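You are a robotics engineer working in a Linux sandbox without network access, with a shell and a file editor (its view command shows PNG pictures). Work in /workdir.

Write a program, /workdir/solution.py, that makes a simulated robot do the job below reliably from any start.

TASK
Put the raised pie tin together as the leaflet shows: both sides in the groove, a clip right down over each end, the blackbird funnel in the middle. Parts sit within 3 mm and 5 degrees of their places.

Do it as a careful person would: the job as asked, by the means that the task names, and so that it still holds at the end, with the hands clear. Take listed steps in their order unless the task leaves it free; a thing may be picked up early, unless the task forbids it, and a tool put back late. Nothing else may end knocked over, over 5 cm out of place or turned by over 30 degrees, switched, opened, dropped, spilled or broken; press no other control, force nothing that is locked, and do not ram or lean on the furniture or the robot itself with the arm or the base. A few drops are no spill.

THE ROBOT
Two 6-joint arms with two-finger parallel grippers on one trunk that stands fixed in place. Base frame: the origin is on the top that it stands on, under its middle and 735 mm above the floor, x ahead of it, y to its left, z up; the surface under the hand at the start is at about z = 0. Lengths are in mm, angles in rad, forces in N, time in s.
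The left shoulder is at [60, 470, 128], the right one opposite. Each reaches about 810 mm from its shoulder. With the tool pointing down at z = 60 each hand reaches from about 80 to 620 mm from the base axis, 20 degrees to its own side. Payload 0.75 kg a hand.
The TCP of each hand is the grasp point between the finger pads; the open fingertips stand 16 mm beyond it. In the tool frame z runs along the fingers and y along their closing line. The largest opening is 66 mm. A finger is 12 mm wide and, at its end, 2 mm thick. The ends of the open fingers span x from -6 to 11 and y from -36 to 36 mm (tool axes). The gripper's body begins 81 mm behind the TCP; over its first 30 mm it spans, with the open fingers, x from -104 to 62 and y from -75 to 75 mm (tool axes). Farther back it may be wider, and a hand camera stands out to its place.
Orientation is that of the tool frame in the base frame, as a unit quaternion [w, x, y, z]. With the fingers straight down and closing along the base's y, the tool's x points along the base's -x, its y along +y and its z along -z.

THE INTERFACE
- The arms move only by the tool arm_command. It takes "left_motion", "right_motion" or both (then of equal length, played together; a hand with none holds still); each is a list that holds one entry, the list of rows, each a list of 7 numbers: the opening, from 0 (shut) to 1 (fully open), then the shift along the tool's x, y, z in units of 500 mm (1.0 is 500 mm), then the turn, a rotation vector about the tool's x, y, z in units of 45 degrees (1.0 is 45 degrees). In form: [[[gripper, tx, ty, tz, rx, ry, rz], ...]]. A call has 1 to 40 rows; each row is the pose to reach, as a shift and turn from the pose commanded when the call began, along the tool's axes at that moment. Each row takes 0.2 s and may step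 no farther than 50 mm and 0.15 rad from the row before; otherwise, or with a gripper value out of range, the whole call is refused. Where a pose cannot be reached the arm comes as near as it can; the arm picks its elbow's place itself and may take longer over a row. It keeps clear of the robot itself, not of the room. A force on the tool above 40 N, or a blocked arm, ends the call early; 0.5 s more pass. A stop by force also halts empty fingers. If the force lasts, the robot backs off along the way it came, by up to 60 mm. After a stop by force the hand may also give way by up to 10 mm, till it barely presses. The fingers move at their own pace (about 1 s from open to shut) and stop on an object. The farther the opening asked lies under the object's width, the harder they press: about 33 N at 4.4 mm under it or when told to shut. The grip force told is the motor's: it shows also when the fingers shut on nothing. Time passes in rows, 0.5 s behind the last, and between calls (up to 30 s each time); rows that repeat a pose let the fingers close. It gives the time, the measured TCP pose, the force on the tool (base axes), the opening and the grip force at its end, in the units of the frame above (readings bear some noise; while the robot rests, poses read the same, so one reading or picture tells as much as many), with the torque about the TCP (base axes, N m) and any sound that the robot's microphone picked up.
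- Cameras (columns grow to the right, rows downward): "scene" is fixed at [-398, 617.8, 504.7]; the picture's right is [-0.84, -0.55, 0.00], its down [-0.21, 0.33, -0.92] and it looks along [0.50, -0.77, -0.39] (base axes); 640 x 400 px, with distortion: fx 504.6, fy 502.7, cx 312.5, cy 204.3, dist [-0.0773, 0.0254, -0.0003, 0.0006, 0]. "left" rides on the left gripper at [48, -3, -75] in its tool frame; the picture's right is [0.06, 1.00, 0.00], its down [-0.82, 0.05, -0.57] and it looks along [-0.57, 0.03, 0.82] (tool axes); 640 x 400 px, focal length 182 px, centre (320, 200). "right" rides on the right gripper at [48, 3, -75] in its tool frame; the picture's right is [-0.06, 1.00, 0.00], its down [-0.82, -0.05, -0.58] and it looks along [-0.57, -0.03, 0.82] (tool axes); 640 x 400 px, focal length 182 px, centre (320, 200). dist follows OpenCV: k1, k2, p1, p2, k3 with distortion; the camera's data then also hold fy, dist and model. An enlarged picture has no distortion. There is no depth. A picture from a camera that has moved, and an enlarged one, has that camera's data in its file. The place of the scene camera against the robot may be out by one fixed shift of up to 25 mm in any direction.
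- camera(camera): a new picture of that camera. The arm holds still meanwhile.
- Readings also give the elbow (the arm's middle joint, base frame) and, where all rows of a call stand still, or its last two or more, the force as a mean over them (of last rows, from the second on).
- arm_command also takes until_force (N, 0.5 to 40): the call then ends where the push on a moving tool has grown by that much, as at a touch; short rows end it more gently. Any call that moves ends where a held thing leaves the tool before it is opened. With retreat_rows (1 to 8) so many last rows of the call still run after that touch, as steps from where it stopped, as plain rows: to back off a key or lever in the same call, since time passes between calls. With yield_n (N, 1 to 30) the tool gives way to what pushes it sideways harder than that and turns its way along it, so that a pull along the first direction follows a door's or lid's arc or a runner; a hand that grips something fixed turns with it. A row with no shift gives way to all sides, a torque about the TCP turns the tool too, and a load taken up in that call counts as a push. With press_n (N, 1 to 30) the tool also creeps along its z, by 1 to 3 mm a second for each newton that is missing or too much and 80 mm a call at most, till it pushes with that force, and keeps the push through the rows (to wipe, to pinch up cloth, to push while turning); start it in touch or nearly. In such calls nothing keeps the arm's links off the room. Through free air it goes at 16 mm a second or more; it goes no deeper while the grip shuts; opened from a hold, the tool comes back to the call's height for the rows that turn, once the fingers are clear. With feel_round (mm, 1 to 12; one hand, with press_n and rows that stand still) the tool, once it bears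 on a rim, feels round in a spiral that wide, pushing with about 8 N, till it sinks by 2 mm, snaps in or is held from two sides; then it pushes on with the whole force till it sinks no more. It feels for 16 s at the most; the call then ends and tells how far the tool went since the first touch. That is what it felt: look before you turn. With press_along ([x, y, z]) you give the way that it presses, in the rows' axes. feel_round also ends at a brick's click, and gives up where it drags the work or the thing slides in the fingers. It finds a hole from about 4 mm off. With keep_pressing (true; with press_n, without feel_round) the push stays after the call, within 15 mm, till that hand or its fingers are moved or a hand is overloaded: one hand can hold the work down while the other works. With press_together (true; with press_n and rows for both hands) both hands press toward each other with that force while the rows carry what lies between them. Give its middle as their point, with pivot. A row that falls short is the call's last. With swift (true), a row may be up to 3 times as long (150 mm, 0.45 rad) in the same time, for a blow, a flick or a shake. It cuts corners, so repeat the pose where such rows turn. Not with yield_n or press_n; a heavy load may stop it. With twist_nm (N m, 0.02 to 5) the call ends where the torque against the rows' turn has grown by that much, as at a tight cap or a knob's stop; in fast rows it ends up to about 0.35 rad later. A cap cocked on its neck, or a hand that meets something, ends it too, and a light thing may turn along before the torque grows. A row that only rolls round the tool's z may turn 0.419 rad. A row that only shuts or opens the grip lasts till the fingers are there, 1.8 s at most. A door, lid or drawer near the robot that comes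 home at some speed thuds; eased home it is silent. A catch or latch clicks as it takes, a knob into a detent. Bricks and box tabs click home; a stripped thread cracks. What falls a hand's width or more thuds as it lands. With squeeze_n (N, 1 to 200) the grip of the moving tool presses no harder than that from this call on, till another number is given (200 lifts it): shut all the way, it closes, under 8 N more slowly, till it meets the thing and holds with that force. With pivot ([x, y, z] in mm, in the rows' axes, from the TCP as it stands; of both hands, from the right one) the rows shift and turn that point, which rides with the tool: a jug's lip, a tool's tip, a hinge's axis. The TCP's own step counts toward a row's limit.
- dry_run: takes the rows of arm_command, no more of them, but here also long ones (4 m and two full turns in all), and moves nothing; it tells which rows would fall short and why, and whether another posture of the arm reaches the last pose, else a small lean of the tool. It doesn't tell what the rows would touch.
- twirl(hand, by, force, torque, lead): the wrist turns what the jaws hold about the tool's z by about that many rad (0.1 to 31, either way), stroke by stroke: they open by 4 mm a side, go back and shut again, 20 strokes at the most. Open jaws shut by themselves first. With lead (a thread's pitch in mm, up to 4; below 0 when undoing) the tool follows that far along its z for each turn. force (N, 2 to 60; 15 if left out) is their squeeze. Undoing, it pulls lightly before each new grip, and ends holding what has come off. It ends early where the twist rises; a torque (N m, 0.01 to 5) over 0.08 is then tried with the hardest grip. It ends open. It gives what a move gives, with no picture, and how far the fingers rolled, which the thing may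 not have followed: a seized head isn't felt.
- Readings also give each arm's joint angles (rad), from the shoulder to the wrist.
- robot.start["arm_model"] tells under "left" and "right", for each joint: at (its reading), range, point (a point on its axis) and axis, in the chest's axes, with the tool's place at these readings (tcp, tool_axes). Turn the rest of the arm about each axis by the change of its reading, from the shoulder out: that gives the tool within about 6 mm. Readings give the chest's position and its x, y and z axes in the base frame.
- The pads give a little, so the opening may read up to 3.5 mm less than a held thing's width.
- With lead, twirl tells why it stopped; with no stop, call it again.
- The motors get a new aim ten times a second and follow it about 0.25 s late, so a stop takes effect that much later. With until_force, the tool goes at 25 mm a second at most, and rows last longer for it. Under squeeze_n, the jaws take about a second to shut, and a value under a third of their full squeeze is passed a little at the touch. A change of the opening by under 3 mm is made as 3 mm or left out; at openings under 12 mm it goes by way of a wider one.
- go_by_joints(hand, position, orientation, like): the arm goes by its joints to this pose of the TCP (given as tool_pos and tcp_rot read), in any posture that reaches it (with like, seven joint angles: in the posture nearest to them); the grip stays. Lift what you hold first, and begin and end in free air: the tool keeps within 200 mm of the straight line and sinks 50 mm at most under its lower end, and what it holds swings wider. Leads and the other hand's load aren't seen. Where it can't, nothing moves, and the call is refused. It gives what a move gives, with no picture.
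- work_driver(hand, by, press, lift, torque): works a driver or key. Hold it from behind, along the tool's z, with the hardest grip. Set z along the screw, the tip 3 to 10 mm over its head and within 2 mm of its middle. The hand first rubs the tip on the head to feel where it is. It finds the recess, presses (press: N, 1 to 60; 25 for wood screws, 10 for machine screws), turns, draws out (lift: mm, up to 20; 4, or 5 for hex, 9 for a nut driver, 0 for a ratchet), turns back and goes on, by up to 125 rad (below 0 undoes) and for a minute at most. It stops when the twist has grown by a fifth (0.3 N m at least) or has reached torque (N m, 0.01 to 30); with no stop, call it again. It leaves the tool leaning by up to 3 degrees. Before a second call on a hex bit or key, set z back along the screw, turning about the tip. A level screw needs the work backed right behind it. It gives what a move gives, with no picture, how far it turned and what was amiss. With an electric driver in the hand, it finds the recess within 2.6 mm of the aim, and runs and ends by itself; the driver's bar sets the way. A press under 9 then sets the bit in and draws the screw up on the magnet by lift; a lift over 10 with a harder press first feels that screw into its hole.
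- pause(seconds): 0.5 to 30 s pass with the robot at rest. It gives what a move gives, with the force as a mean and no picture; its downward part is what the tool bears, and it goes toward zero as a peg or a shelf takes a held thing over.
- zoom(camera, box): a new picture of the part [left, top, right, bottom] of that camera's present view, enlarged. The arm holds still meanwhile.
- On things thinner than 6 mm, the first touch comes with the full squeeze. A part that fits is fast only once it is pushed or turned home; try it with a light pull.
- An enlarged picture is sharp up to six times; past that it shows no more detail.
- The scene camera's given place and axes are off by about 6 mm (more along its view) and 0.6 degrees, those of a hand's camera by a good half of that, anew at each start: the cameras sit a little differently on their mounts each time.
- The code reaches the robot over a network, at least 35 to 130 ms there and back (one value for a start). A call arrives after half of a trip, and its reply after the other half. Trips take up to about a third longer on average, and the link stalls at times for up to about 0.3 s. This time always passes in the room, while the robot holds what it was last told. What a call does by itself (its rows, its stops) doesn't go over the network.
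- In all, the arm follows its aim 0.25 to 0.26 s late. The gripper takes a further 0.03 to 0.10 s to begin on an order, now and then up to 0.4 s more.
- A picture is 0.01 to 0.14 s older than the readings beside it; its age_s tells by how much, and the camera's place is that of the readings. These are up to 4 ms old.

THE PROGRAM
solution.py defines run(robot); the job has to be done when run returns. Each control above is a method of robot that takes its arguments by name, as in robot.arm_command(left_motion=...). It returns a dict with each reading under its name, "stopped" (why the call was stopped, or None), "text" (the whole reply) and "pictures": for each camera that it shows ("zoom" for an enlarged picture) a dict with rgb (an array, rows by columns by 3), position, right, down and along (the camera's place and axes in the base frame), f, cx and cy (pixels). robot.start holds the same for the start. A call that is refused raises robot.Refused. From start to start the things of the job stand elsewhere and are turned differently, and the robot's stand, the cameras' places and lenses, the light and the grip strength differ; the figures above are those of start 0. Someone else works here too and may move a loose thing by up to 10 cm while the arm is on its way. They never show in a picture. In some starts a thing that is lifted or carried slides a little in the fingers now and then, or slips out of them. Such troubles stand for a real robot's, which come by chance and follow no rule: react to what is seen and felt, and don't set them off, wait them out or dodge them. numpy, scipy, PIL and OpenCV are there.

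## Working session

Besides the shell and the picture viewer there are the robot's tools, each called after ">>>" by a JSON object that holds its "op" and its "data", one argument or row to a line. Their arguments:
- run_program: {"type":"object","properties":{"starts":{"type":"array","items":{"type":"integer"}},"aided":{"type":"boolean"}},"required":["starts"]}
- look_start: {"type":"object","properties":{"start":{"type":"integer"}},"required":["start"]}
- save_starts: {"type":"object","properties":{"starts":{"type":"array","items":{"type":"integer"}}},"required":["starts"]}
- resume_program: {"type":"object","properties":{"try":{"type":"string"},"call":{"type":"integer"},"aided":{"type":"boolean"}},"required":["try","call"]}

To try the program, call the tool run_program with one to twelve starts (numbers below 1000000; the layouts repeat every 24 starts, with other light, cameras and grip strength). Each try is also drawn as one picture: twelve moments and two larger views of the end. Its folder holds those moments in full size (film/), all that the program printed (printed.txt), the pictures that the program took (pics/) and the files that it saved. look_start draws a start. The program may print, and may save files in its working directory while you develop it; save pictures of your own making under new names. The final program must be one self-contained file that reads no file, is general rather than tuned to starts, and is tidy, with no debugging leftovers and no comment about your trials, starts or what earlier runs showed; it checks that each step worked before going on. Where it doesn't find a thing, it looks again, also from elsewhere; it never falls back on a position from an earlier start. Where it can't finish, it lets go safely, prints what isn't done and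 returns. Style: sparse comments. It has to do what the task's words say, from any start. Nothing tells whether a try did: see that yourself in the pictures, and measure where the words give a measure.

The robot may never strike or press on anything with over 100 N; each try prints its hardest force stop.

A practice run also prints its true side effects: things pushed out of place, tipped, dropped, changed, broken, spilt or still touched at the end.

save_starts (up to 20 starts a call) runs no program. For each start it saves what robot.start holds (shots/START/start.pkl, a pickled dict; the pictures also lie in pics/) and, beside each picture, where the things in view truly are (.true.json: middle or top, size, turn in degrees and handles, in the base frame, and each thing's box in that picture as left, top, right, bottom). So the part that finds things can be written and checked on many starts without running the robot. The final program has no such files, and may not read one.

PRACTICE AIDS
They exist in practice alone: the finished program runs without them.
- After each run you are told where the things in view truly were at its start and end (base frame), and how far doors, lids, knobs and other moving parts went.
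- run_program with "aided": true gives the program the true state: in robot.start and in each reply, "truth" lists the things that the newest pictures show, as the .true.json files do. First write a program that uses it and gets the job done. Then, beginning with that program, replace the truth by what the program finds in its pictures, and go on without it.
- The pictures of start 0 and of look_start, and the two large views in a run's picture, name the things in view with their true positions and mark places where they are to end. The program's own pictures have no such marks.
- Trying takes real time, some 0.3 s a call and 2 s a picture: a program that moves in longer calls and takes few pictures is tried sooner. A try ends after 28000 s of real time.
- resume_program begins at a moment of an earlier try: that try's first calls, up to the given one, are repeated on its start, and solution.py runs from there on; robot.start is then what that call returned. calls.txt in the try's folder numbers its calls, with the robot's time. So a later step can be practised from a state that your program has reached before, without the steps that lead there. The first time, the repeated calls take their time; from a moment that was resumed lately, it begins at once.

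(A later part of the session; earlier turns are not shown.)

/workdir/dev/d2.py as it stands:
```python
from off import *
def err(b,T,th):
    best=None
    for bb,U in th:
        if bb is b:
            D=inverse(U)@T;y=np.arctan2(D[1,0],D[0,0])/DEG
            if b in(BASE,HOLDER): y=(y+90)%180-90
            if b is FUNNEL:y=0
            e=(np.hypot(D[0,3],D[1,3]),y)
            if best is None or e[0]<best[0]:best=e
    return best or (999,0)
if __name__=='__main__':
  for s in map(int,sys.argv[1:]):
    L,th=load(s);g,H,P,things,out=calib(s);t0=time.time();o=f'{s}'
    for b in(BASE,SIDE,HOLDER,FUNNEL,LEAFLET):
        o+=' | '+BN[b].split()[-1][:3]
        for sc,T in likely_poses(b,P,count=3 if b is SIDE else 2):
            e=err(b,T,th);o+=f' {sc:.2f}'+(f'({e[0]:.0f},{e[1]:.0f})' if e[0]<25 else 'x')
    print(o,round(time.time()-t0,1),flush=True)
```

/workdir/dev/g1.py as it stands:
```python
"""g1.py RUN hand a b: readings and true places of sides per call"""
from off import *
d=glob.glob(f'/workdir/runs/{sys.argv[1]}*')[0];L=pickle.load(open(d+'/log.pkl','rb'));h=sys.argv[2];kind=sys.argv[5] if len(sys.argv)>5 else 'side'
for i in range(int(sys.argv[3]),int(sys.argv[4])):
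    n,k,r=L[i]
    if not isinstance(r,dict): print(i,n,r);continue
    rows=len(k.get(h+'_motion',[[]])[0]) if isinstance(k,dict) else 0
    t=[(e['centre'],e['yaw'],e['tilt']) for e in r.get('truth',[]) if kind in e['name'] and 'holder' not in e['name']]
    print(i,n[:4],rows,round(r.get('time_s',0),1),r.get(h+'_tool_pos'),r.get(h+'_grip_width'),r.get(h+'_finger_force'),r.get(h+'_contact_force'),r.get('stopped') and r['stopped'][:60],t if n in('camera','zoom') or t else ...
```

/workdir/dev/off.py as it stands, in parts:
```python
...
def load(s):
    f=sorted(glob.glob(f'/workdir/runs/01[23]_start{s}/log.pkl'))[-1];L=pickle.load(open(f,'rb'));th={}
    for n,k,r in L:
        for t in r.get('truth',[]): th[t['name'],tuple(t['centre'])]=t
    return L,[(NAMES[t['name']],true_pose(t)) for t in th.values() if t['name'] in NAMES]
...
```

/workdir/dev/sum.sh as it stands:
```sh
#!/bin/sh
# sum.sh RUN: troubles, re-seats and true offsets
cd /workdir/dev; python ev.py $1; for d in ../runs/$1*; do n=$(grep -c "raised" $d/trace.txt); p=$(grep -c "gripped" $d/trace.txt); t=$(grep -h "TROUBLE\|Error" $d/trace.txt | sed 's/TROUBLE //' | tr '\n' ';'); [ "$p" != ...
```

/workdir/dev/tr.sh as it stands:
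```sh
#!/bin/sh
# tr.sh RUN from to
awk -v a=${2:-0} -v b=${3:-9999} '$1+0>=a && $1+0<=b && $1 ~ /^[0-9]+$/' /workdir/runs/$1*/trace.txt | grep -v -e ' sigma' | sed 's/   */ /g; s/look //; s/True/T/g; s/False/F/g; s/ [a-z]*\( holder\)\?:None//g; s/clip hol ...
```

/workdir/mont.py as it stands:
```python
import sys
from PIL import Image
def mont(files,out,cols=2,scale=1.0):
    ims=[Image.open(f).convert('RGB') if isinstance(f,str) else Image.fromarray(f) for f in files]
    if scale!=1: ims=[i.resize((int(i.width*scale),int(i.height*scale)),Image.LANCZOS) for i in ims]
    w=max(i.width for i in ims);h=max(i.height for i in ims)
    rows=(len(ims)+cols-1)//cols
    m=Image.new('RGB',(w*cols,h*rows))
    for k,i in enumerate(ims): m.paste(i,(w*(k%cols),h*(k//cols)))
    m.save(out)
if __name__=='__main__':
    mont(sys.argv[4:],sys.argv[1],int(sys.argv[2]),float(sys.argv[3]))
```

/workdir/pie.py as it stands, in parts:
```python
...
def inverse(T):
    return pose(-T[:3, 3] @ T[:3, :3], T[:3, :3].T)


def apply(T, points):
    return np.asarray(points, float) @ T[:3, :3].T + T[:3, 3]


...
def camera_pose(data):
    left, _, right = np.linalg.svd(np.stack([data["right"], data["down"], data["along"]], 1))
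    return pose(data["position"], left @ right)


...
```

```bash
cd /workdir/dev && sh sum.sh 031 | cut -c1-330; python g4.py | grep "031_"; for s in 429 431; do echo == $s; sh tr.sh 031_start$s 14 70 | cut -c1-150; done
```

```text
422 C+(-1.4,-1.6,0|0,0) C-(-1.6,1.1,0|0,0) F(-1.0,-0.2,0|-1,0) S+(-0.2,-0.2,0|-1,0) S-(-0.8,-0.0,0|-1,0)
423 C+(0.4,-0.1,0|0,0) C-(0.6,0.2,0|1,0) F(0.1,-1.0,0|1,0) S+(0.9,-0.3,0|0,0) S-(0.2,-0.6,0|0,0)
424 C+(-1.5,0.6,0|1,0) C-(0.6,-0.5,0|0,0) F(-1.0,0.2,0|0,0) S+(-0.8,0.0,0|0,0) S-(-0.2,0.2,0|0,0)
425 C+(-0.9,-0.9,0|-1,0) C-(-0.0,-0.1,0|0,0) F(0.0,0.0,0|0,0) S+(0.2,-0.5,0|0,0) S-(-0.1,-0.5,0|0,0)
426 C+(-0.7,-1.5,0|0,0) C-(-0.0,0.3,0|-1,0) F(-1.0,-0.2,0|-2,0) S+(0.1,-1.0,0|-1,0) S-(-0.7,-1.2,0|-1,0)
427 C+(-0.5,1.9,0|1,0) C-(-0.2,-0.7,0|1,0) F(0.0,0.0,0|-1,0) S+(-1.8,-0.2,0|1,0) S-(0.5,-0.5,0|1,0)
428 C+(1.4,-0.0,0|0,0) C-(2.1,0.5,0|0,0) F(1.4,-0.1,0|-1,0) S+(1.0,0.2,0|0,0) S-(0.4,-0.3,0|0,0)
429 
430 C+(0.0,0.3,0|1,0) C-(1.0,-0.5,0|0,0) F(1.0,-0.2,0|-5,0) S+(0.1,0.0,0|0,0) S-(-0.1,-0.0,0|0,0)
431 
432 C+(0.5,-0.2,0|0,0) C-(0.2,0.9,0|0,0) F(0.0,0.0,0|-1,0) S+(0.4,1.0,0|0,0) S-(0.3,-0.3,0|0,0)
433 C+(-0.3,0.2,0|0,0) C-(0.6,1.1,0|0,0) F(1.4,-0.3,0|0,0) S+(0.3,0.2,0|0,0) S-(0.5,0.3,0|0,0)
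422: picks 7 reseats 0 130 the side slipped out;164 the side slipped out;
424: picks 6 reseats 0 
425: picks 5 reseats 0  31 the funnel isn't where it was;
426: picks 7 reseats 0   3 the left hand stopped: stopped in row 23 (left hand): the arm was blocked; the commanded pose is now the measured one;  6 the left hand stopped: out of reach;130 the side isn't where it was;164 the side slipped out;200 the side slipped out;360 the clip slipped out;
429: picks 1 reseats 0  38 the funnel slipped out; 57 no hand can move the funnel; 57 no hand can move the funnel; 57 no hand can move the funnel; 57 no hand can move the funnel; 57 no hand can move the funnel; 57 no hand can move the funnel;
431: picks 1 reseats 0  38 the funnel slipped out; 89 can't find the funnel;114 the funnel isn't where it was;159 can't find the funnel;188 the funnel isn't where it was;214 the funnel isn't where it was;243 the funnel isn't where it was;
432: picks 5 reseats 0 124 the side isn't where it was;
031_start422 side call 4 t 10.8 drop [34.] w 2.6 0.0 tilt 0.0 F 32.7
031_start422 side call 1 t 2.3 drop [22.] w 2.3 0.0 tilt 0.0 F 33.0
031_start426 side call 1 t 2.9 drop [23.] w 2.2 0.0 tilt 0.0 F 31.2
031_start426 side call 3 t 7.2 drop [29.] w 2.9 0.0 tilt 0.0 F 31.0
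031_start426 clip call 1 t 3.6 drop [11.] w 14.9 14.9 tilt 1.0 F 31.1
031_start429 funnel call 3 t 6.4 drop [19. 25.] w 30.8 20.8 tilt 3.0 F 32.6
031_start431 funnel call 3 t 6.5 drop [33.] w 31.5 0.0 tilt 43.0 F 19.7
== 429
 16 searched [-700. 604.] 8 [('base', T), ('holder', T), ('side', T), ('side', T), ('leaflet', T), ('funnel', T), ('clip', T), ('clip', T)]
 16 funnel left [ 0. 0. 38.] 10 base
 19 reviewed cl38/38s1 si105/120s2
 20 funnel left [ 0. 0. 38.] -10 base fu73/87s2
 22 reviewed si51/123s1 si42/135s0 fu110/151s2 fu115/151s1 cl95/95s2 cl89/96s2
 23 left 672 funnel:T fu118/151s1 fu115/151s1
 27 left 538 funnel:T fu125/151s1
 29 left 392 funnel:T fu127/145s1
 31 left 243 funnel:T fu109/142s1 fu111/142s1
32 settle 1
 33 gripped 31.3 [-0.4 0.2 0.8 0. -0. -0. ]
 35 left 182 funnel:T fu32/132s2 fu31/133s2 fu106/134s2 fu105/136s1 fu106/135s1 fu51/139s3
 35 lifted 30.8 [ 3.6 0.2 18. -0.7 0. 1.4]
 35 deliver base [ 0. 0. 11.]
 38 TROUBLE the funnel slipped out
 57 searched [-700. 604.] 8 [('funnel', T)]
 57 TROUBLE no hand can move the funnel
 57 TROUBLE no hand can move the funnel
 57 TROUBLE no hand can move the funnel
 57 TROUBLE no hand can move the funnel
 57 TROUBLE no hand can move the funnel
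 57 TROUBLE no hand can move the funnel
 59 real 1772 cpu 1386 {'arm_command': (33, 134), 'camera': (19, 15), 'zoom': (5, 4), 'pause': (1, 1), 'go_by_joints': (1, 1)}
== 431
 16 searched [-600. 704.] 8 [('base', T), ('holder', T), ('side', T), ('side', T), ('leaflet', T), ('funnel', T), ('clip', T), ('clip', T)]
 16 funnel left [ 0. 0. 38.] 10 base
 19 reviewed si8/39s3 si7/38s1 cl59/62s1 cl14/26s2 cl17/27s2 cl16/22s2
 20 funnel left [ 0. 0. 38.] 10 base fu64/86s1 fu64/86s1
 22 reviewed si9/44s1 fu37/89s0 fu32/89s0 cl54/61s1 cl14/25s2 cl14/25s1
 23 left 894 funnel:T fu69/89s1 fu68/89s0
 27 left 688 funnel:T fu69/88s1 fu74/88s1
 29 left 487 funnel:T fu101/118s2
 31 left 293 funnel:T fu105/142s2 fu105/142s2
32 settle 1
 33 gripped 31.5 [-0.9 0.4 0.1 -0. -0. -0. ]
 35 left 253 funnel:T fu96/133s1 fu95/137s0
 35 lifted 31.5 [-0.4 0.1 -0.1 -0.3 -0.4 0.4]
 35 deliver base [ 0. 0. 11.]
 38 TROUBLE the funnel slipped out
 57 searched [-600. 708.] 8 [('funnel', F)]
```

```bash
cd /workdir/dev && python g1.py 031_start429 left 30 42 funnel; python g1.py 031_start431 left 28 42 funnel; sh tr.sh 031_start426 14 66 | cut -c1-150
```

```text
30 arm_ 8 67.3 [120.4, 95.6, 45.0] 58.1 0.1 [1.4, -1.0, 2.6] None [([120.0, 96.0, 46.0], 93.0, 0)] 
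31 zoom 0 0 None None None None None [([120.0, 96.0, 46.0], 93.0, 0)] 
32 arm_ 6 69.2 [119.6, 94.9, 39.1] 58.1 0.1 [1.1, -1.0, 2.5] None [([120.0, 96.0, 46.0], 93.0, 0)] 
33 arm_ 4 71.0 [118.7, 94.9, 38.4] 31.3 32.6 [1.3, -0.3, 5.6] None [([119.0, 95.0, 46.0], 92.0, 0)] 
34 arm_ 9 73.4 [118.3, 95.7, 63.2] 30.8 33.4 [0.5, -0.2, -4.1] None [([119.0, 97.0, 52.0], 91.0, 1)] 
35 came 0 0 None None None None None [([119.0, 97.0, 52.0], 91.0, 1)] 
36 arm_ 11 77.4 [151.8, 64.7, 82.9] 20.8 33.4 [0.6, 0.5, -0.8] stopped in row 11 (left hand): the held thing left the tool; [([151.0, 66.0, 47.0], 100.0, 3)] 
37 paus 0 78.4 [151.8, 64.7, 82.9] 20.8 33.1 [-0.5, 0.1, 0.8] None [([151.0, 66.0, 47.0], 100.0, 3)] 
38 go_b 0 79.2 [152.7, 63.4, 83.1] 20.8 32.7 [1.2, -2.0, 0.7] None [([152.0, 65.0, 47.0], 100.0, 3)] 
39 arm_ 5 80.8 [152.6, 63.1, 83.5] 20.8 33.1 [0.6, -4.2, -1.6] None [([152.0, 64.0, 47.0], 100.0, 3)] 
40 arm_ 11 83.5 [150.9, 75.5, 140.5] 20.8 33.2 [-0.5, 0.9, -3.7] None [([150.0, 77.0, 105.0], 100.0, 3)] 
41 arm_ 4 85.5 [151.3, 74.8, 142.4] 65.6 0.2 [0.4, -2.0, -2.1] None [([75.0, 88.0, 16.0], 80.0, 92)] 
28 arm_ 8 64.5 [29.6, 299.3, 76.7] 58.0 0.0 [-1.5, 0.1, 3.2] None [([34.0, 315.0, 46.0], 6.0, 0)] 
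29 zoom 0 0 None None None None None [([34.0, 315.0, 46.0], 6.0, 0)] 
30 arm_ 9 67.4 [29.8, 304.5, 44.0] 58.0 0.0 [-1.0, -0.7, 3.2] None [([34.0, 315.0, 46.0], 6.0, 0)] 
31 zoom 0 0 None None None None None [([34.0, 315.0, 46.0], 6.0, 0)] 
32 arm_ 6 69.5 [29.3, 305.7, 37.0] 58.0 0.2 [1.4, -1.3, 2.1] None [([34.0, 315.0, 46.0], 6.0, 0)] 
33 arm_ 4 71.3 [28.4, 306.3, 36.7] 31.5 19.7 [1.5, -2.1, 3.6] None [([33.0, 315.0, 46.0], 6.0, 0)] 
34 arm_ 10 73.9 [28.7, 306.5, 63.6] 31.5 19.5 [0.6, -0.6, -3.8] None [([32.0, 316.0, 73.0], 6.0, 0)] 
35 zoom 0 0 None None None None None [([32.0, 316.0, 73.0], 6.0, 0)] 
36 arm_ 12 77.8 [75.4, 273.6, 68.0] 0.0 16.1 [0.4, -0.8, -0.3] stopped in row 8 (left hand): the held thing left the tool;  [([61.0, 331.0, 44.0], -10.0, 43)] 
37 paus 0 78.9 [75.4, 273.6, 68.0] 0.0 15.8 [0.5, -0.5, -0.2] None [([61.0, 331.0, 44.0], -10.0, 43)] 
38 go_b 0 79.8 [75.7, 271.3, 67.5] 0.0 15.4 [-0.7, 0.2, 1.9] None [([61.0, 331.0, 44.0], -10.0, 43)] 
39 arm_ 5 81.4 [76.1, 268.7, 68.3] 0.0 16.2 [-0.5, 0.8, -3.6] None [([61.0, 331.0, 44.0], -10.0, 43)] 
40 arm_ 13 84.6 [80.1, 254.5, 141.3] 0.0 15.8 [-0.5, -0.7, -2.9] None [([61.0, 331.0, 44.0], -10.0, 43)] 
41 arm_ 4 86.8 [81.0, 254.0, 142.1] 65.5 0.1 [0.4, -1.1, -1.8] None [([61.0, 331.0, 44.0], -10.0, 43)] 
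 22 searched [-700. 604.] 8 [('base', T), ('holder', T), ('side', T), ('side', T), ('leaflet', T), ('funnel', T), ('clip', T), ('clip', T)] cl38/42s2 
 22 funnel left [ 0. 0. 38.] 10 base
 25 reviewed si75/87s1
 26 funnel left [ 0. 0. 38.] 10 base fu74/90s1
 28 reviewed cl36/38s3 si73/78s1 si22/25s1 fu65/92s1 fu55/91s1 cl38/40s2
 29 left 981 funnel:T fu74/91s2
 33 left 796 funnel:T fu90/105s1
 35 left 567 funnel:T fu104/120s1
 37 left 308 funnel:T fu102/133s2 fu101/132s2
38 settle 1
 39 gripped 31.3 [0.8 0.2 0.4 0. 0. 0. ]
 41 left 257 funnel:T fu104/148s1 fu104/146s0
 41 lifted 31.3 [-0.5 -0.2 -1.4 0.7 -0.7 -0.2]
 41 deliver base [ 0. 0. 11.]
 48 left 182 base:T funnel:T fu91/147s2 fu94/148s1
 50 right 546 base:T funnel:T fu34/55s2 fu45/52s1 fu102/148s3
 52 right 337 base:T funnel:T fu64/118s0 fu62/119s1 fu67/122s1 fu65/121s2 fu18/117s2 fu8/106s1
 52 staged 31.3 [-0.7 0. 1.6 -0.9 0.8 2.2]
 54 left 182 base:T funnel:T fu104/150s1 fu98/148s1
57 settle 3
 58 down [-0.6 -0.4 7.1] [-1.2 -0.8 1.6]
 59 down [-0.7 -0.3 6. ] [ 0.5 -0.4 1.1]
 60 down [0. 0.3 4.1] [ 0. -1.5 1.6]
 61 down [ 0.1 -0.1 1.9] [-1.1 -1.5 0.5]
 62 down [0. 0.1 1.1] [-0.9 -0.3 7.2]
 64 pressed 1.1 [-0.4 -0.3 1.2 -0.2 -0. 0. ]
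```

```bash
cd /workdir/dev; python - <<'EOF'
from off import *
L=pickle.load(open('/workdir/runs/031_start426/log.pkl','rb'))
for i in range(0,10):
    n,k,r=L[i]
    if isinstance(r,dict): print(i,n,r.get('left_tool_pos'),r.get('left_joint angles'),r.get('left_contact_force'),r.get('stopped'),[l[:200] for l in r.get('text','').splitlines() if 'reach' in l or 'block' in l][:2])
EOF
sh tr.sh 031_start430 36 70 | cut -c1-150
```

```text
0 start [287.5, -13.7, 207.2] [1.131, 0.916, 0.0, 0.155, 0.0, 2.086, 1.122] [-1.1, -0.2, -0.2] None []
1 arm_command [348.0, 57.3, 280.5] [0.969, 0.834, 0.0, 0.03, -0.019, 2.215, 0.951] [0.2, 0.0, 0.5] stopped in row 23 (left hand): the arm was blocked; the commanded pose is now the measured one ['stopped in row 23 (left hand): the arm was blocked; the commanded pose is now the measured one']
2 pause [348.0, 57.3, 280.5] [0.969, 0.834, 0.0, 0.03, -0.019, 2.215, 0.951] [0.3, -1.7, 0.4] None []
3 go_by_joints [350.2, 53.8, 274.2] [0.969, 0.803, 0.0, 0.124, -0.019, 2.162, 0.951] [-1.7, 2.3, -4.1] None []
4 arm_command [349.4, 56.8, 282.0] [0.967, 0.824, 0.0, 0.049, -0.023, 2.199, 0.948] [2.1, -4.6, 5.1] None ['left hand out of reach, approached as far as the arm can: row 2 (row 2: joint 3, 5 at its end (1 is at the shoulder); short by 9.0 mm and 0.0 rad)']
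5 pause [349.5, 56.8, 282.0] [0.967, 0.824, 0.0, 0.049, -0.023, 2.199, 0.948] [2.4, -4.5, 5.5] None []
6 go_by_joints [352.4, 53.1, 274.4] [0.967, 0.784, 0.0, 0.164, -0.023, 2.136, 0.948] [-0.3, -0.1, -3.9] None []
7 arm_command [278.7, 258.9, 272.4] [0.801, -0.209, 0.0, 1.655, -0.051, 1.646, 0.799] [3.9, -4.2, 3.9] None []
8 camera None None None None []
9 arm_command [278.6, 259.3, 272.1] [0.801, -0.209, 0.0, 1.656, -0.051, 1.646, 0.798] [2.7, -3.3, 2.3] None []
 40 left 182 base:T funnel:T fu91/122s1 fu91/124s0
 42 right 584 base:T funnel:T fu32/51s2 fu33/52s1
 42 staged 31.5 [ 0.8 0. -0.5 0.1 -0.1 -0. ]
 44 left 182 base:T funnel:T fu92/124s1 fu90/124s0
44 settle 0
 45 down [-0.4 0.6 6.5] [0.8 0. 1.6]
 46 down [-0.5 0.7 3.4] [0.2 3.5 1.2]
 47 down [-0.2 0.2 0.4] [0.5 3.4 1.2]
 48 down [-0.3 0.1 0.4] [0.1 3.6 2.9]
 49 down [-0.3 0. 0.4] [-1.2 6.5 3.7]
 50 down [-0.4 -0.9 0.3] [-0.2 3.5 4.7]
 51 down [-0. -1.5 0.4] [-0.8 2.6 7. ]
 53 pressed 0.4 [ 2.8 0.2 0.4 0. -0.7 0.2]
 59 left 605 funnel:T fu105/133s2 fu92/133s1
 60 left 329 base:T funnel:T fu97/133s1 fu96/133s0
 60 result funnel [ 0.6 -0.3 0.1 0.2 -0.2 -2.7]
 60 side right [ 0. 48. 72.] -8 base
 63 reviewed si3/80s1 si1/75s0 si4/74s1 si2/72s1 si2/75s1 si99/111s1
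 63 side right [ 0. 48. 72.] -8 base
 65 reviewed si79/79s1
 66 right 285 side:T si75/79s1
 70 right 260 side:T si48/50s0
```

```bash
cd /workdir/dev && cat d25.py; cat exp_drop.py; cat plan.json; echo; cat d28.py; cat off.py; cat lf.py | head -30
```

```text
"""d25.py RUN:name ...: searches the survey after a drop"""
from off import *
import pie,glob
from d4 import Replay
np.set_printoptions(precision=2,suppress=True,linewidth=170)
ims=[]
for a in sys.argv[1:]:
    run,name=a.split(':');d=glob.glob(f'/workdir/runs/{run}')[0];L=pickle.load(open(d+'/log.pkl','rb'))
    tr=[l for l in open(d+'/trace.txt')]
    k0=[int(l.split()[0]) for l in tr if 'TROUBLE' in l and('drop' in l or 'slipped' in l)][0]
    R=Replay(L);J=Job(R);S=J.scene
    def pics(a,b):
        P=[]
        for n,k,r in L[a:b]:
            if n=='camera' and len(P)<8: R.r=r;h=S.hands[k['camera']=='right'];h.renew();P.append(S.shoot(h));P[-1].rgb=r['pictures'][h.name]['rgb'];P[-1].truth=r['truth']
            elif n!='zoom' and n!='camera':
                for h in S.hands: h.read(r)
        return P
    P=pics(1,20)
    for t in S.things[:6]: S.locate(t,P)
    for c in S.clips: J.find_clip(c,P)
    P=pics(k0,k0+25);T={(e['name'],round(e['centre'][0]/9),round(e['centre'][1]/9)):e for p in P for e in p.truth}.values()
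    for t in S.things:
        if t.known() and t.name in('side','funnel','clip'):
            c=apply(t.pose(),t.body.centre)
            if min(np.linalg.norm(c-e['centre']) for e in T if t.name in e['name'] and 'holder' not in e['name'])>14: t.lose()
    for t in S.things:
        if t.link is None and t.name=='clip': J.find_clip(t,P);print(a,'clip',t.parent and t.parent.name,t.link and t.pose()[:3,3].round())
        elif t.link is None and t.name!='leaflet':
            t0=time.time()
            for b in(t.kind,FALLEN[t.kind]): print('   scores',[(round(float(s),2),*X[:2,3].round().astype(int).tolist()) for s,X in likely_poses(LOOKS[b],P,WORKSPACE,count=3)])
            n=len(S.graph.sightings);S.locate(t,P)
            if t.link is None: print(a,t.name,'NOT FOUND',time.time()-t0);continue
            c=apply(t.pose(),(0,24.5,37.5) if t.name=='side' else (0,0,46));e=min((e for e in T if t.name in e['name']),key=lambda e:np.linalg.norm(c-e['centre']))
            print(a,t.name,'lying' if t.body in LYING else 'upright','n',len(S.graph.sightings)-n,[f'{m.count}/{len(m.edges)}' for _,_,m in S.graph.sightings[n:]],c-e['centre'],round(tilt(t.pose())/DEG),e['tilt'],'x',round(np.arctan2(*t.pose()[1::-1,0])/DEG),e['yaw'])
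            if t.body in LYING:
                try: print('   plan',J.plan([t],[])[1].name)
                except Trouble as x: print('  ',x)
"""Opens the grip during one carry, to practise the recovery. PLAN: start -> (kind, nth carry of it, share of the way[, tilt])"""
import os,re,sys,json;sys.path[:0]=['/workdir/dev']
import devrun,pie,numpy as np
PLAN={int(k):v for k,v in json.load(open('/workdir/dev/plan.json')).items()}
def run(robot):
    m=re.search(r'start(\d+)',os.getcwd())
    if int(m.group(1)) not in PLAN: return devrun.run(robot)
    kind,nth,share,*tip=PLAN[int(m.group(1))];state={'n':0}
    tr=pie.Job.travel
    def travel(job,hand,T):
        if hand.held and hand.held.name==kind:
            state['n']+=1
            if state['n']==nth:
                if share<0: job.misses=3;raise pie.Trouble('exp: put it down')
                job.park(hand.other);path=pie.Space(job.scene,hand).carry(hand.joints(T));k=int(np.clip(share*len(path),1,len(path)-2))
                hand.follow(path[:k],.7)
                if tip:
                    for a in(tip[0],38,33):
                        P=hand.held.pose();c=pie.pose((0,24,50));P=P@c@pie.pose(R=pie.turn(-a*pie.DEG*pie.X))@pie.inverse(c)
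                        P=pie.raised(P,8-pie.apply(P,pie.SIDE.corners)[:,2].min());way=pie.straight(hand,hand.tool(),P@pie.inverse(hand.held.link.pose()),5)
                        if way: break
                    pie.report('exp: tip',a,bool(way))
                    if way: hand.follow(way,.5)
                    hand.grip(40);hand.follow(pie.straight(hand,hand.tool(),pie.raised(hand.tool(),40),10),.5)
                else:
                    hand.opening=hand.width+8;pie.report('exp: drop at',hand.held.pose()[:3,3].round());hand.follow(path[k:k+2],.7)
                hand.grip(0)
                raise pie.Trouble('exp: dropped')
        return tr(job,hand,T)
    pie.Job.travel=travel
    try: devrun.run(robot)
    finally: pie.Job.travel=tr
{"211":["side",1,-1],"212":["side",1,0.1,45],"213":["side",2,0.2,45],"214":["side",1,0.3,45],"215":["side",2,0.1,45],"216":["side",1,0.2,45],"217":["side",2,0.3,45],"218":["side",1,0.1,45],"219":["funnel",1,-1]}

"""feasibility of all transfers under other arm errors and small shifts"""
from d27 import *
def two(d):
    J,S,P,L=build(d);S.room[:,1]=min(-600,room_edge(P,-1)),max(600,room_edge(P,1));rng=np.random.default_rng(1);o=f'L{int(d.split("start")[-1])%24}';bad=[];worst=0
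    T0={t:t.pose() for t in S.things[:6] if t.known()}
    for k in range(8):
        for h in S.hands: h.errors.value=rng.normal(0,1,12)*[.008,.01,.01,.035,.035,.035,0,.008,.012,.03,.03,.02]
        for t,T in T0.items(): t.put(None,pose(rng.normal(0,3,3)*[1,1,0])@T,1,1)
        def costs(things,body): return np.array([[plan_transfer(S,c,c.pose(),[S.base.pose()@T for T in poses])[0] for poses in HANDLING[body].places] for c in things])
        f=costs([S.funnel],FUNNEL)[0,0];S.funnel.put(S.base,HANDLING[FUNNEL].places[0][0],1,1)
        s=costs(S.things[2:4],SIDE)
        for t,pl in zip(S.things[2:4],HANDLING[SIDE].places): t.put(S.base,pl[0],1,1)
        c=costs(S.clips,CLIP)
        for n,v in(('F',f),('S',min(max(s[0,0],s[1,1]),max(s[0,1],s[1,0]))),('C',min(max(c[0,0],c[1,1]),max(c[0,1],c[1,0])))):
            if v==np.inf: bad.append(n)
            else: worst=max(worst,v)
    return f'{o} {worst:.0f} {"".join(bad)}'
if __name__=='__main__':
    with Pool(2) as p: print(*p.map(two,sorted(sum((glob.glob(f'/workdir/runs/{a}*') for a in sys.argv[1:]),[]))),sep=' | ')
import sys; sys.path[:0]=['/workdir','/workdir/dev']
import os; os.environ['OPENBLAS_NUM_THREADS']='1'
from pie import *
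import pickle,glob,time
from mont import mont
np.set_printoptions(precision=2,suppress=True,linewidth=170)
NAMES={'pie tin base':BASE,'fluted tin side':SIDE,'blackbird pie funnel':FUNNEL,'copper clip':CLIP,'clip holder':HOLDER,'leaflet':LEAFLET}
def true_pose(t):
    b=NAMES[t['name']];T=pose(t['centre'],rot_z(t['yaw']*DEG))
    return T@pose([0,-24.5 if b is SIDE else 0,-t['size'][2]/2])
def load(s):
    f=sorted(glob.glob(f'/workdir/runs/01[23]_start{s}/log.pkl'))[-1];L=pickle.load(open(f,'rb'));th={}
    for n,k,r in L:
        for t in r.get('truth',[]): th[t['name'],tuple(t['centre'])]=t
    return L,[(NAMES[t['name']],true_pose(t)) for t in th.values() if t['name'] in NAMES]
def survey(L,graph):
    class R: start=L[0][2]
    H={n:Hand(R,n,graph) for n in('left','right')};P=[]
    for n,k,r in L[1:]:
        if n=='camera':
            h=k['camera'];P.append(Picture(H[h],H['left' if h=='right' else 'right'],r['pictures'][h]));P[-1].rgb=r['pictures'][h]['rgb']
        else:
            for h in H.values(): h.read(r)
    return H,P
def draw(p,items,k=3,crop=True,size=420):
    """items: (body,T cam frame,edges or None,agreeing or None)"""
    pts=[];cols=[]
    for b,T,e,ok in items:
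        if e is None: e=visible_edges(b,T,[],p.covers)
        u=p.project(apply(T,e['point']));pts+=list(u);cols+=[(0,255,0) if ok is not None and ok[i] else (255,0,0) for i in range(len(u))]
    pts=np.array(pts).reshape(-1,2);rgb=p.rgb if hasattr(p,'rgb') else np.clip(p.colours*p.hand.tint,0,255).astype(np.uint8)
    if crop and len(pts): c=(pts.min(0)+pts.max(0))/2;k=size/(np.ptp(pts,axis=0).max()*1.2+10);o=size/2-k*c;sz=(size,size)
    else: o=np.zeros(2);sz=(int(640*k),int(400*k))
    im=cv2.warpAffine(rgb,np.array([[k,0,o[0]],[0,k,o[1]]],float),sz,flags=cv2.INTER_CUBIC)
    for u,c in zip(pts,cols): cv2.circle(im,tuple(((u*k+o)*16).astype(int)),20,c,-1,cv2.LINE_AA,4)
    return im
"""rectified leaflet, for several layouts"""
from off import *
from d4 import scene
ims=[]
for s in map(int,sys.argv[1:]):
    S,P,th=scene(s);T=[T for b,T in th if b is LEAFLET]
    if not T: continue
    T=T[0]
    if (T[:3,1]@T[:3,3])<0: T=T@pose(R=rot_z(np.pi))
    u,z=np.meshgrid(np.arange(-210,210,1.),np.arange(265,0,-.89));G=apply(T,np.dstack([u,-97+.52*z,z]))
    def q(p):
        c=apply(inverse(p.pose()),G);return p.covers(c).mean()/np.linalg.norm(c,axis=-1).mean()
    p=max(P,key=q);ims.append(cv2.remap(p.rgb,p.project(apply(inverse(p.pose()),G)).astype(np.float32),None,cv2.INTER_CUBIC))
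ims+= [0*ims[0]]*(-len(ims)%3)
cv2.imwrite('/tmp/m.png',np.vstack([np.hstack(ims[k:k+3]) for k in range(0,len(ims),3)])[...,::-1])
```

```bash
cd /workdir/dev && cp -r ../src ../src031 && nproc && cat > lc2.py <<'EOF'
"""lc2.py NAME RUN...: crops of a lying thing in the surveys after a drop"""
from off import *
ims=[];name=sys.argv[1]
for run in sys.argv[2:]:
    d=glob.glob(f'/workdir/runs/{run}')[0];L=pickle.load(open(d+'/log.pkl','rb'));row=[]
    k0=[int(l.split()[0]) for l in open(d+'/trace.txt') if 'TROUBLE' in l and('drop' in l or 'slipped' in l)][0];es=[]
    for n,k,r in L[k0:k0+40]:
        if n=='camera':
            for e in r['truth']:
                if name in e['name'] and e['tilt']>20:
                    es.append((*e['centre'],e['yaw'],e['tilt']));p=list(r['pictures'].values())[0];c=apply(inverse(camera_pose(p)),e['centre']);u=c[:2]/c[2]*p['f']+[p['cx'],p['cy']]
                    if 20<u[0]<620 and 20<u[1]<380:
                        im=cv2.getRectSubPix(p['rgb'],(112,112),tuple(u));row.append(cv2.resize(im,(225,225),interpolation=cv2.INTER_CUBIC))
    print(run,list(dict.fromkeys(es)),len(row));row=(row+[np.zeros((225,225,3),np.uint8)]*6)[:6];ims.append(np.hstack(row))
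cv2.imwrite('/tmp/m.png',np.vstack(ims)[...,::-1])
EOF
python lc2.py funnel 026_start201 026_start203 031_start429 031_start431; cat d4.py | head -30; cat d27.py
```

```text
2
026_start201 [(228.0, 97.0, 16.0, -4.0, 92)] 18
026_start203 [(245.0, 67.0, 18.0, -21.0, 102)] 17
031_start429 [(75.0, 88.0, 16.0, 80.0, 92)] 5
031_start431 [(61.0, 331.0, 44.0, -10.0, 43), (62.0, 331.0, 44.0, -10.0, 44), (63.0, 332.0, 43.0, -10.0, 44), (78.0, 335.0, 34.0, -8.0, 64), (78.0, 336.0, 34.0, -8.0, 64), (79.0, 336.0, 34.0, -8.0, 64)] 5
from off import *
from d2 import err
class Replay:
    def __init__(s,L): s.start=L[0][2]
    def camera(s,camera): return s.r
def scene(s):
    L,th=load(s);R=Replay(L);S=Scene(R);P=[]
    for n,k,r in L[1:]:
        if n=='camera':
            R.r=r;h=S.hands[k['camera']=='right'];h.renew();P.append(S.shoot(h));P[-1].rgb=r['pictures'][h.name]['rgb']
        else:
            for h in S.hands: h.read(r)
    return S,P,th
if __name__=='__main__':
  for s in map(int,sys.argv[1:]):
    t0=time.time();S,P,th=scene(s);o=f'{s} tips{len(S.graph.sightings)}'
    for t in S.things[:6]:
        n=len(S.graph.sightings);ok=S.locate(t,P);o+=f' | {t.name[:4]}'+(f' n{len(S.graph.sightings)-n}' if ok else ' NO')
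        if ok: o+=' (%.0f,%.1f)'%err(t.body,t.pose(),th)
    print(o,round(time.time()-t0,1),flush=True)
"""d27.py RUN...: with the first survey's estimate, the cost of every clip -> end transfer, for narrow and measured room"""
from off import *
import pie
from d4 import Replay
from multiprocessing import Pool
def build(d,upto=18):
    L=pickle.load(open(d+'/log.pkl','rb'));R=Replay(L);J=Job(R);S=J.scene;P=[]
    for n,k,r in L[1:upto]:
        if n=='camera' and len(P)<8: R.r=r;h=S.hands[k['camera']=='right'];h.renew();P.append(S.shoot(h))
        elif n!='zoom' and n!='camera': S.hands[0].read_both(r)
    for t in S.things[:6]: S.locate(t,P)
    for c in S.clips: J.find_clip(c,P)
    return J,S,P,L
def one(d):
    J,S,P,L=build(d);o=d.split('start')[-1]+f' L{int(d.split("start")[-1])%24}'
    for t,pl in zip(S.things[2:4],HANDLING[SIDE].places): t.put(S.base,pl[0],1,1)
    S.funnel.put(S.base,HANDLING[FUNNEL].places[0][0],1,1)
    for room in((-600,600),(room_edge(P,-1),room_edge(P,1))):
        S.room[:,1]=room;o+=f' {int(room[0])}'
        for c in S.clips:
            o+=' ['+' '.join((lambda p:f'{p[0]:.0f}{p[1].name[0]}' if p[1] else '--')(plan_transfer(S,c,c.pose(),[S.base.pose()@T for T in poses])) for poses in HANDLING[CLIP].places)+']'
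    return o
if __name__=='__main__':
    with Pool(2) as p: print(*p.map(one,sorted(sum((glob.glob(f'/workdir/runs/{a}*') for a in sys.argv[1:]),[]))),sep='\n')
```

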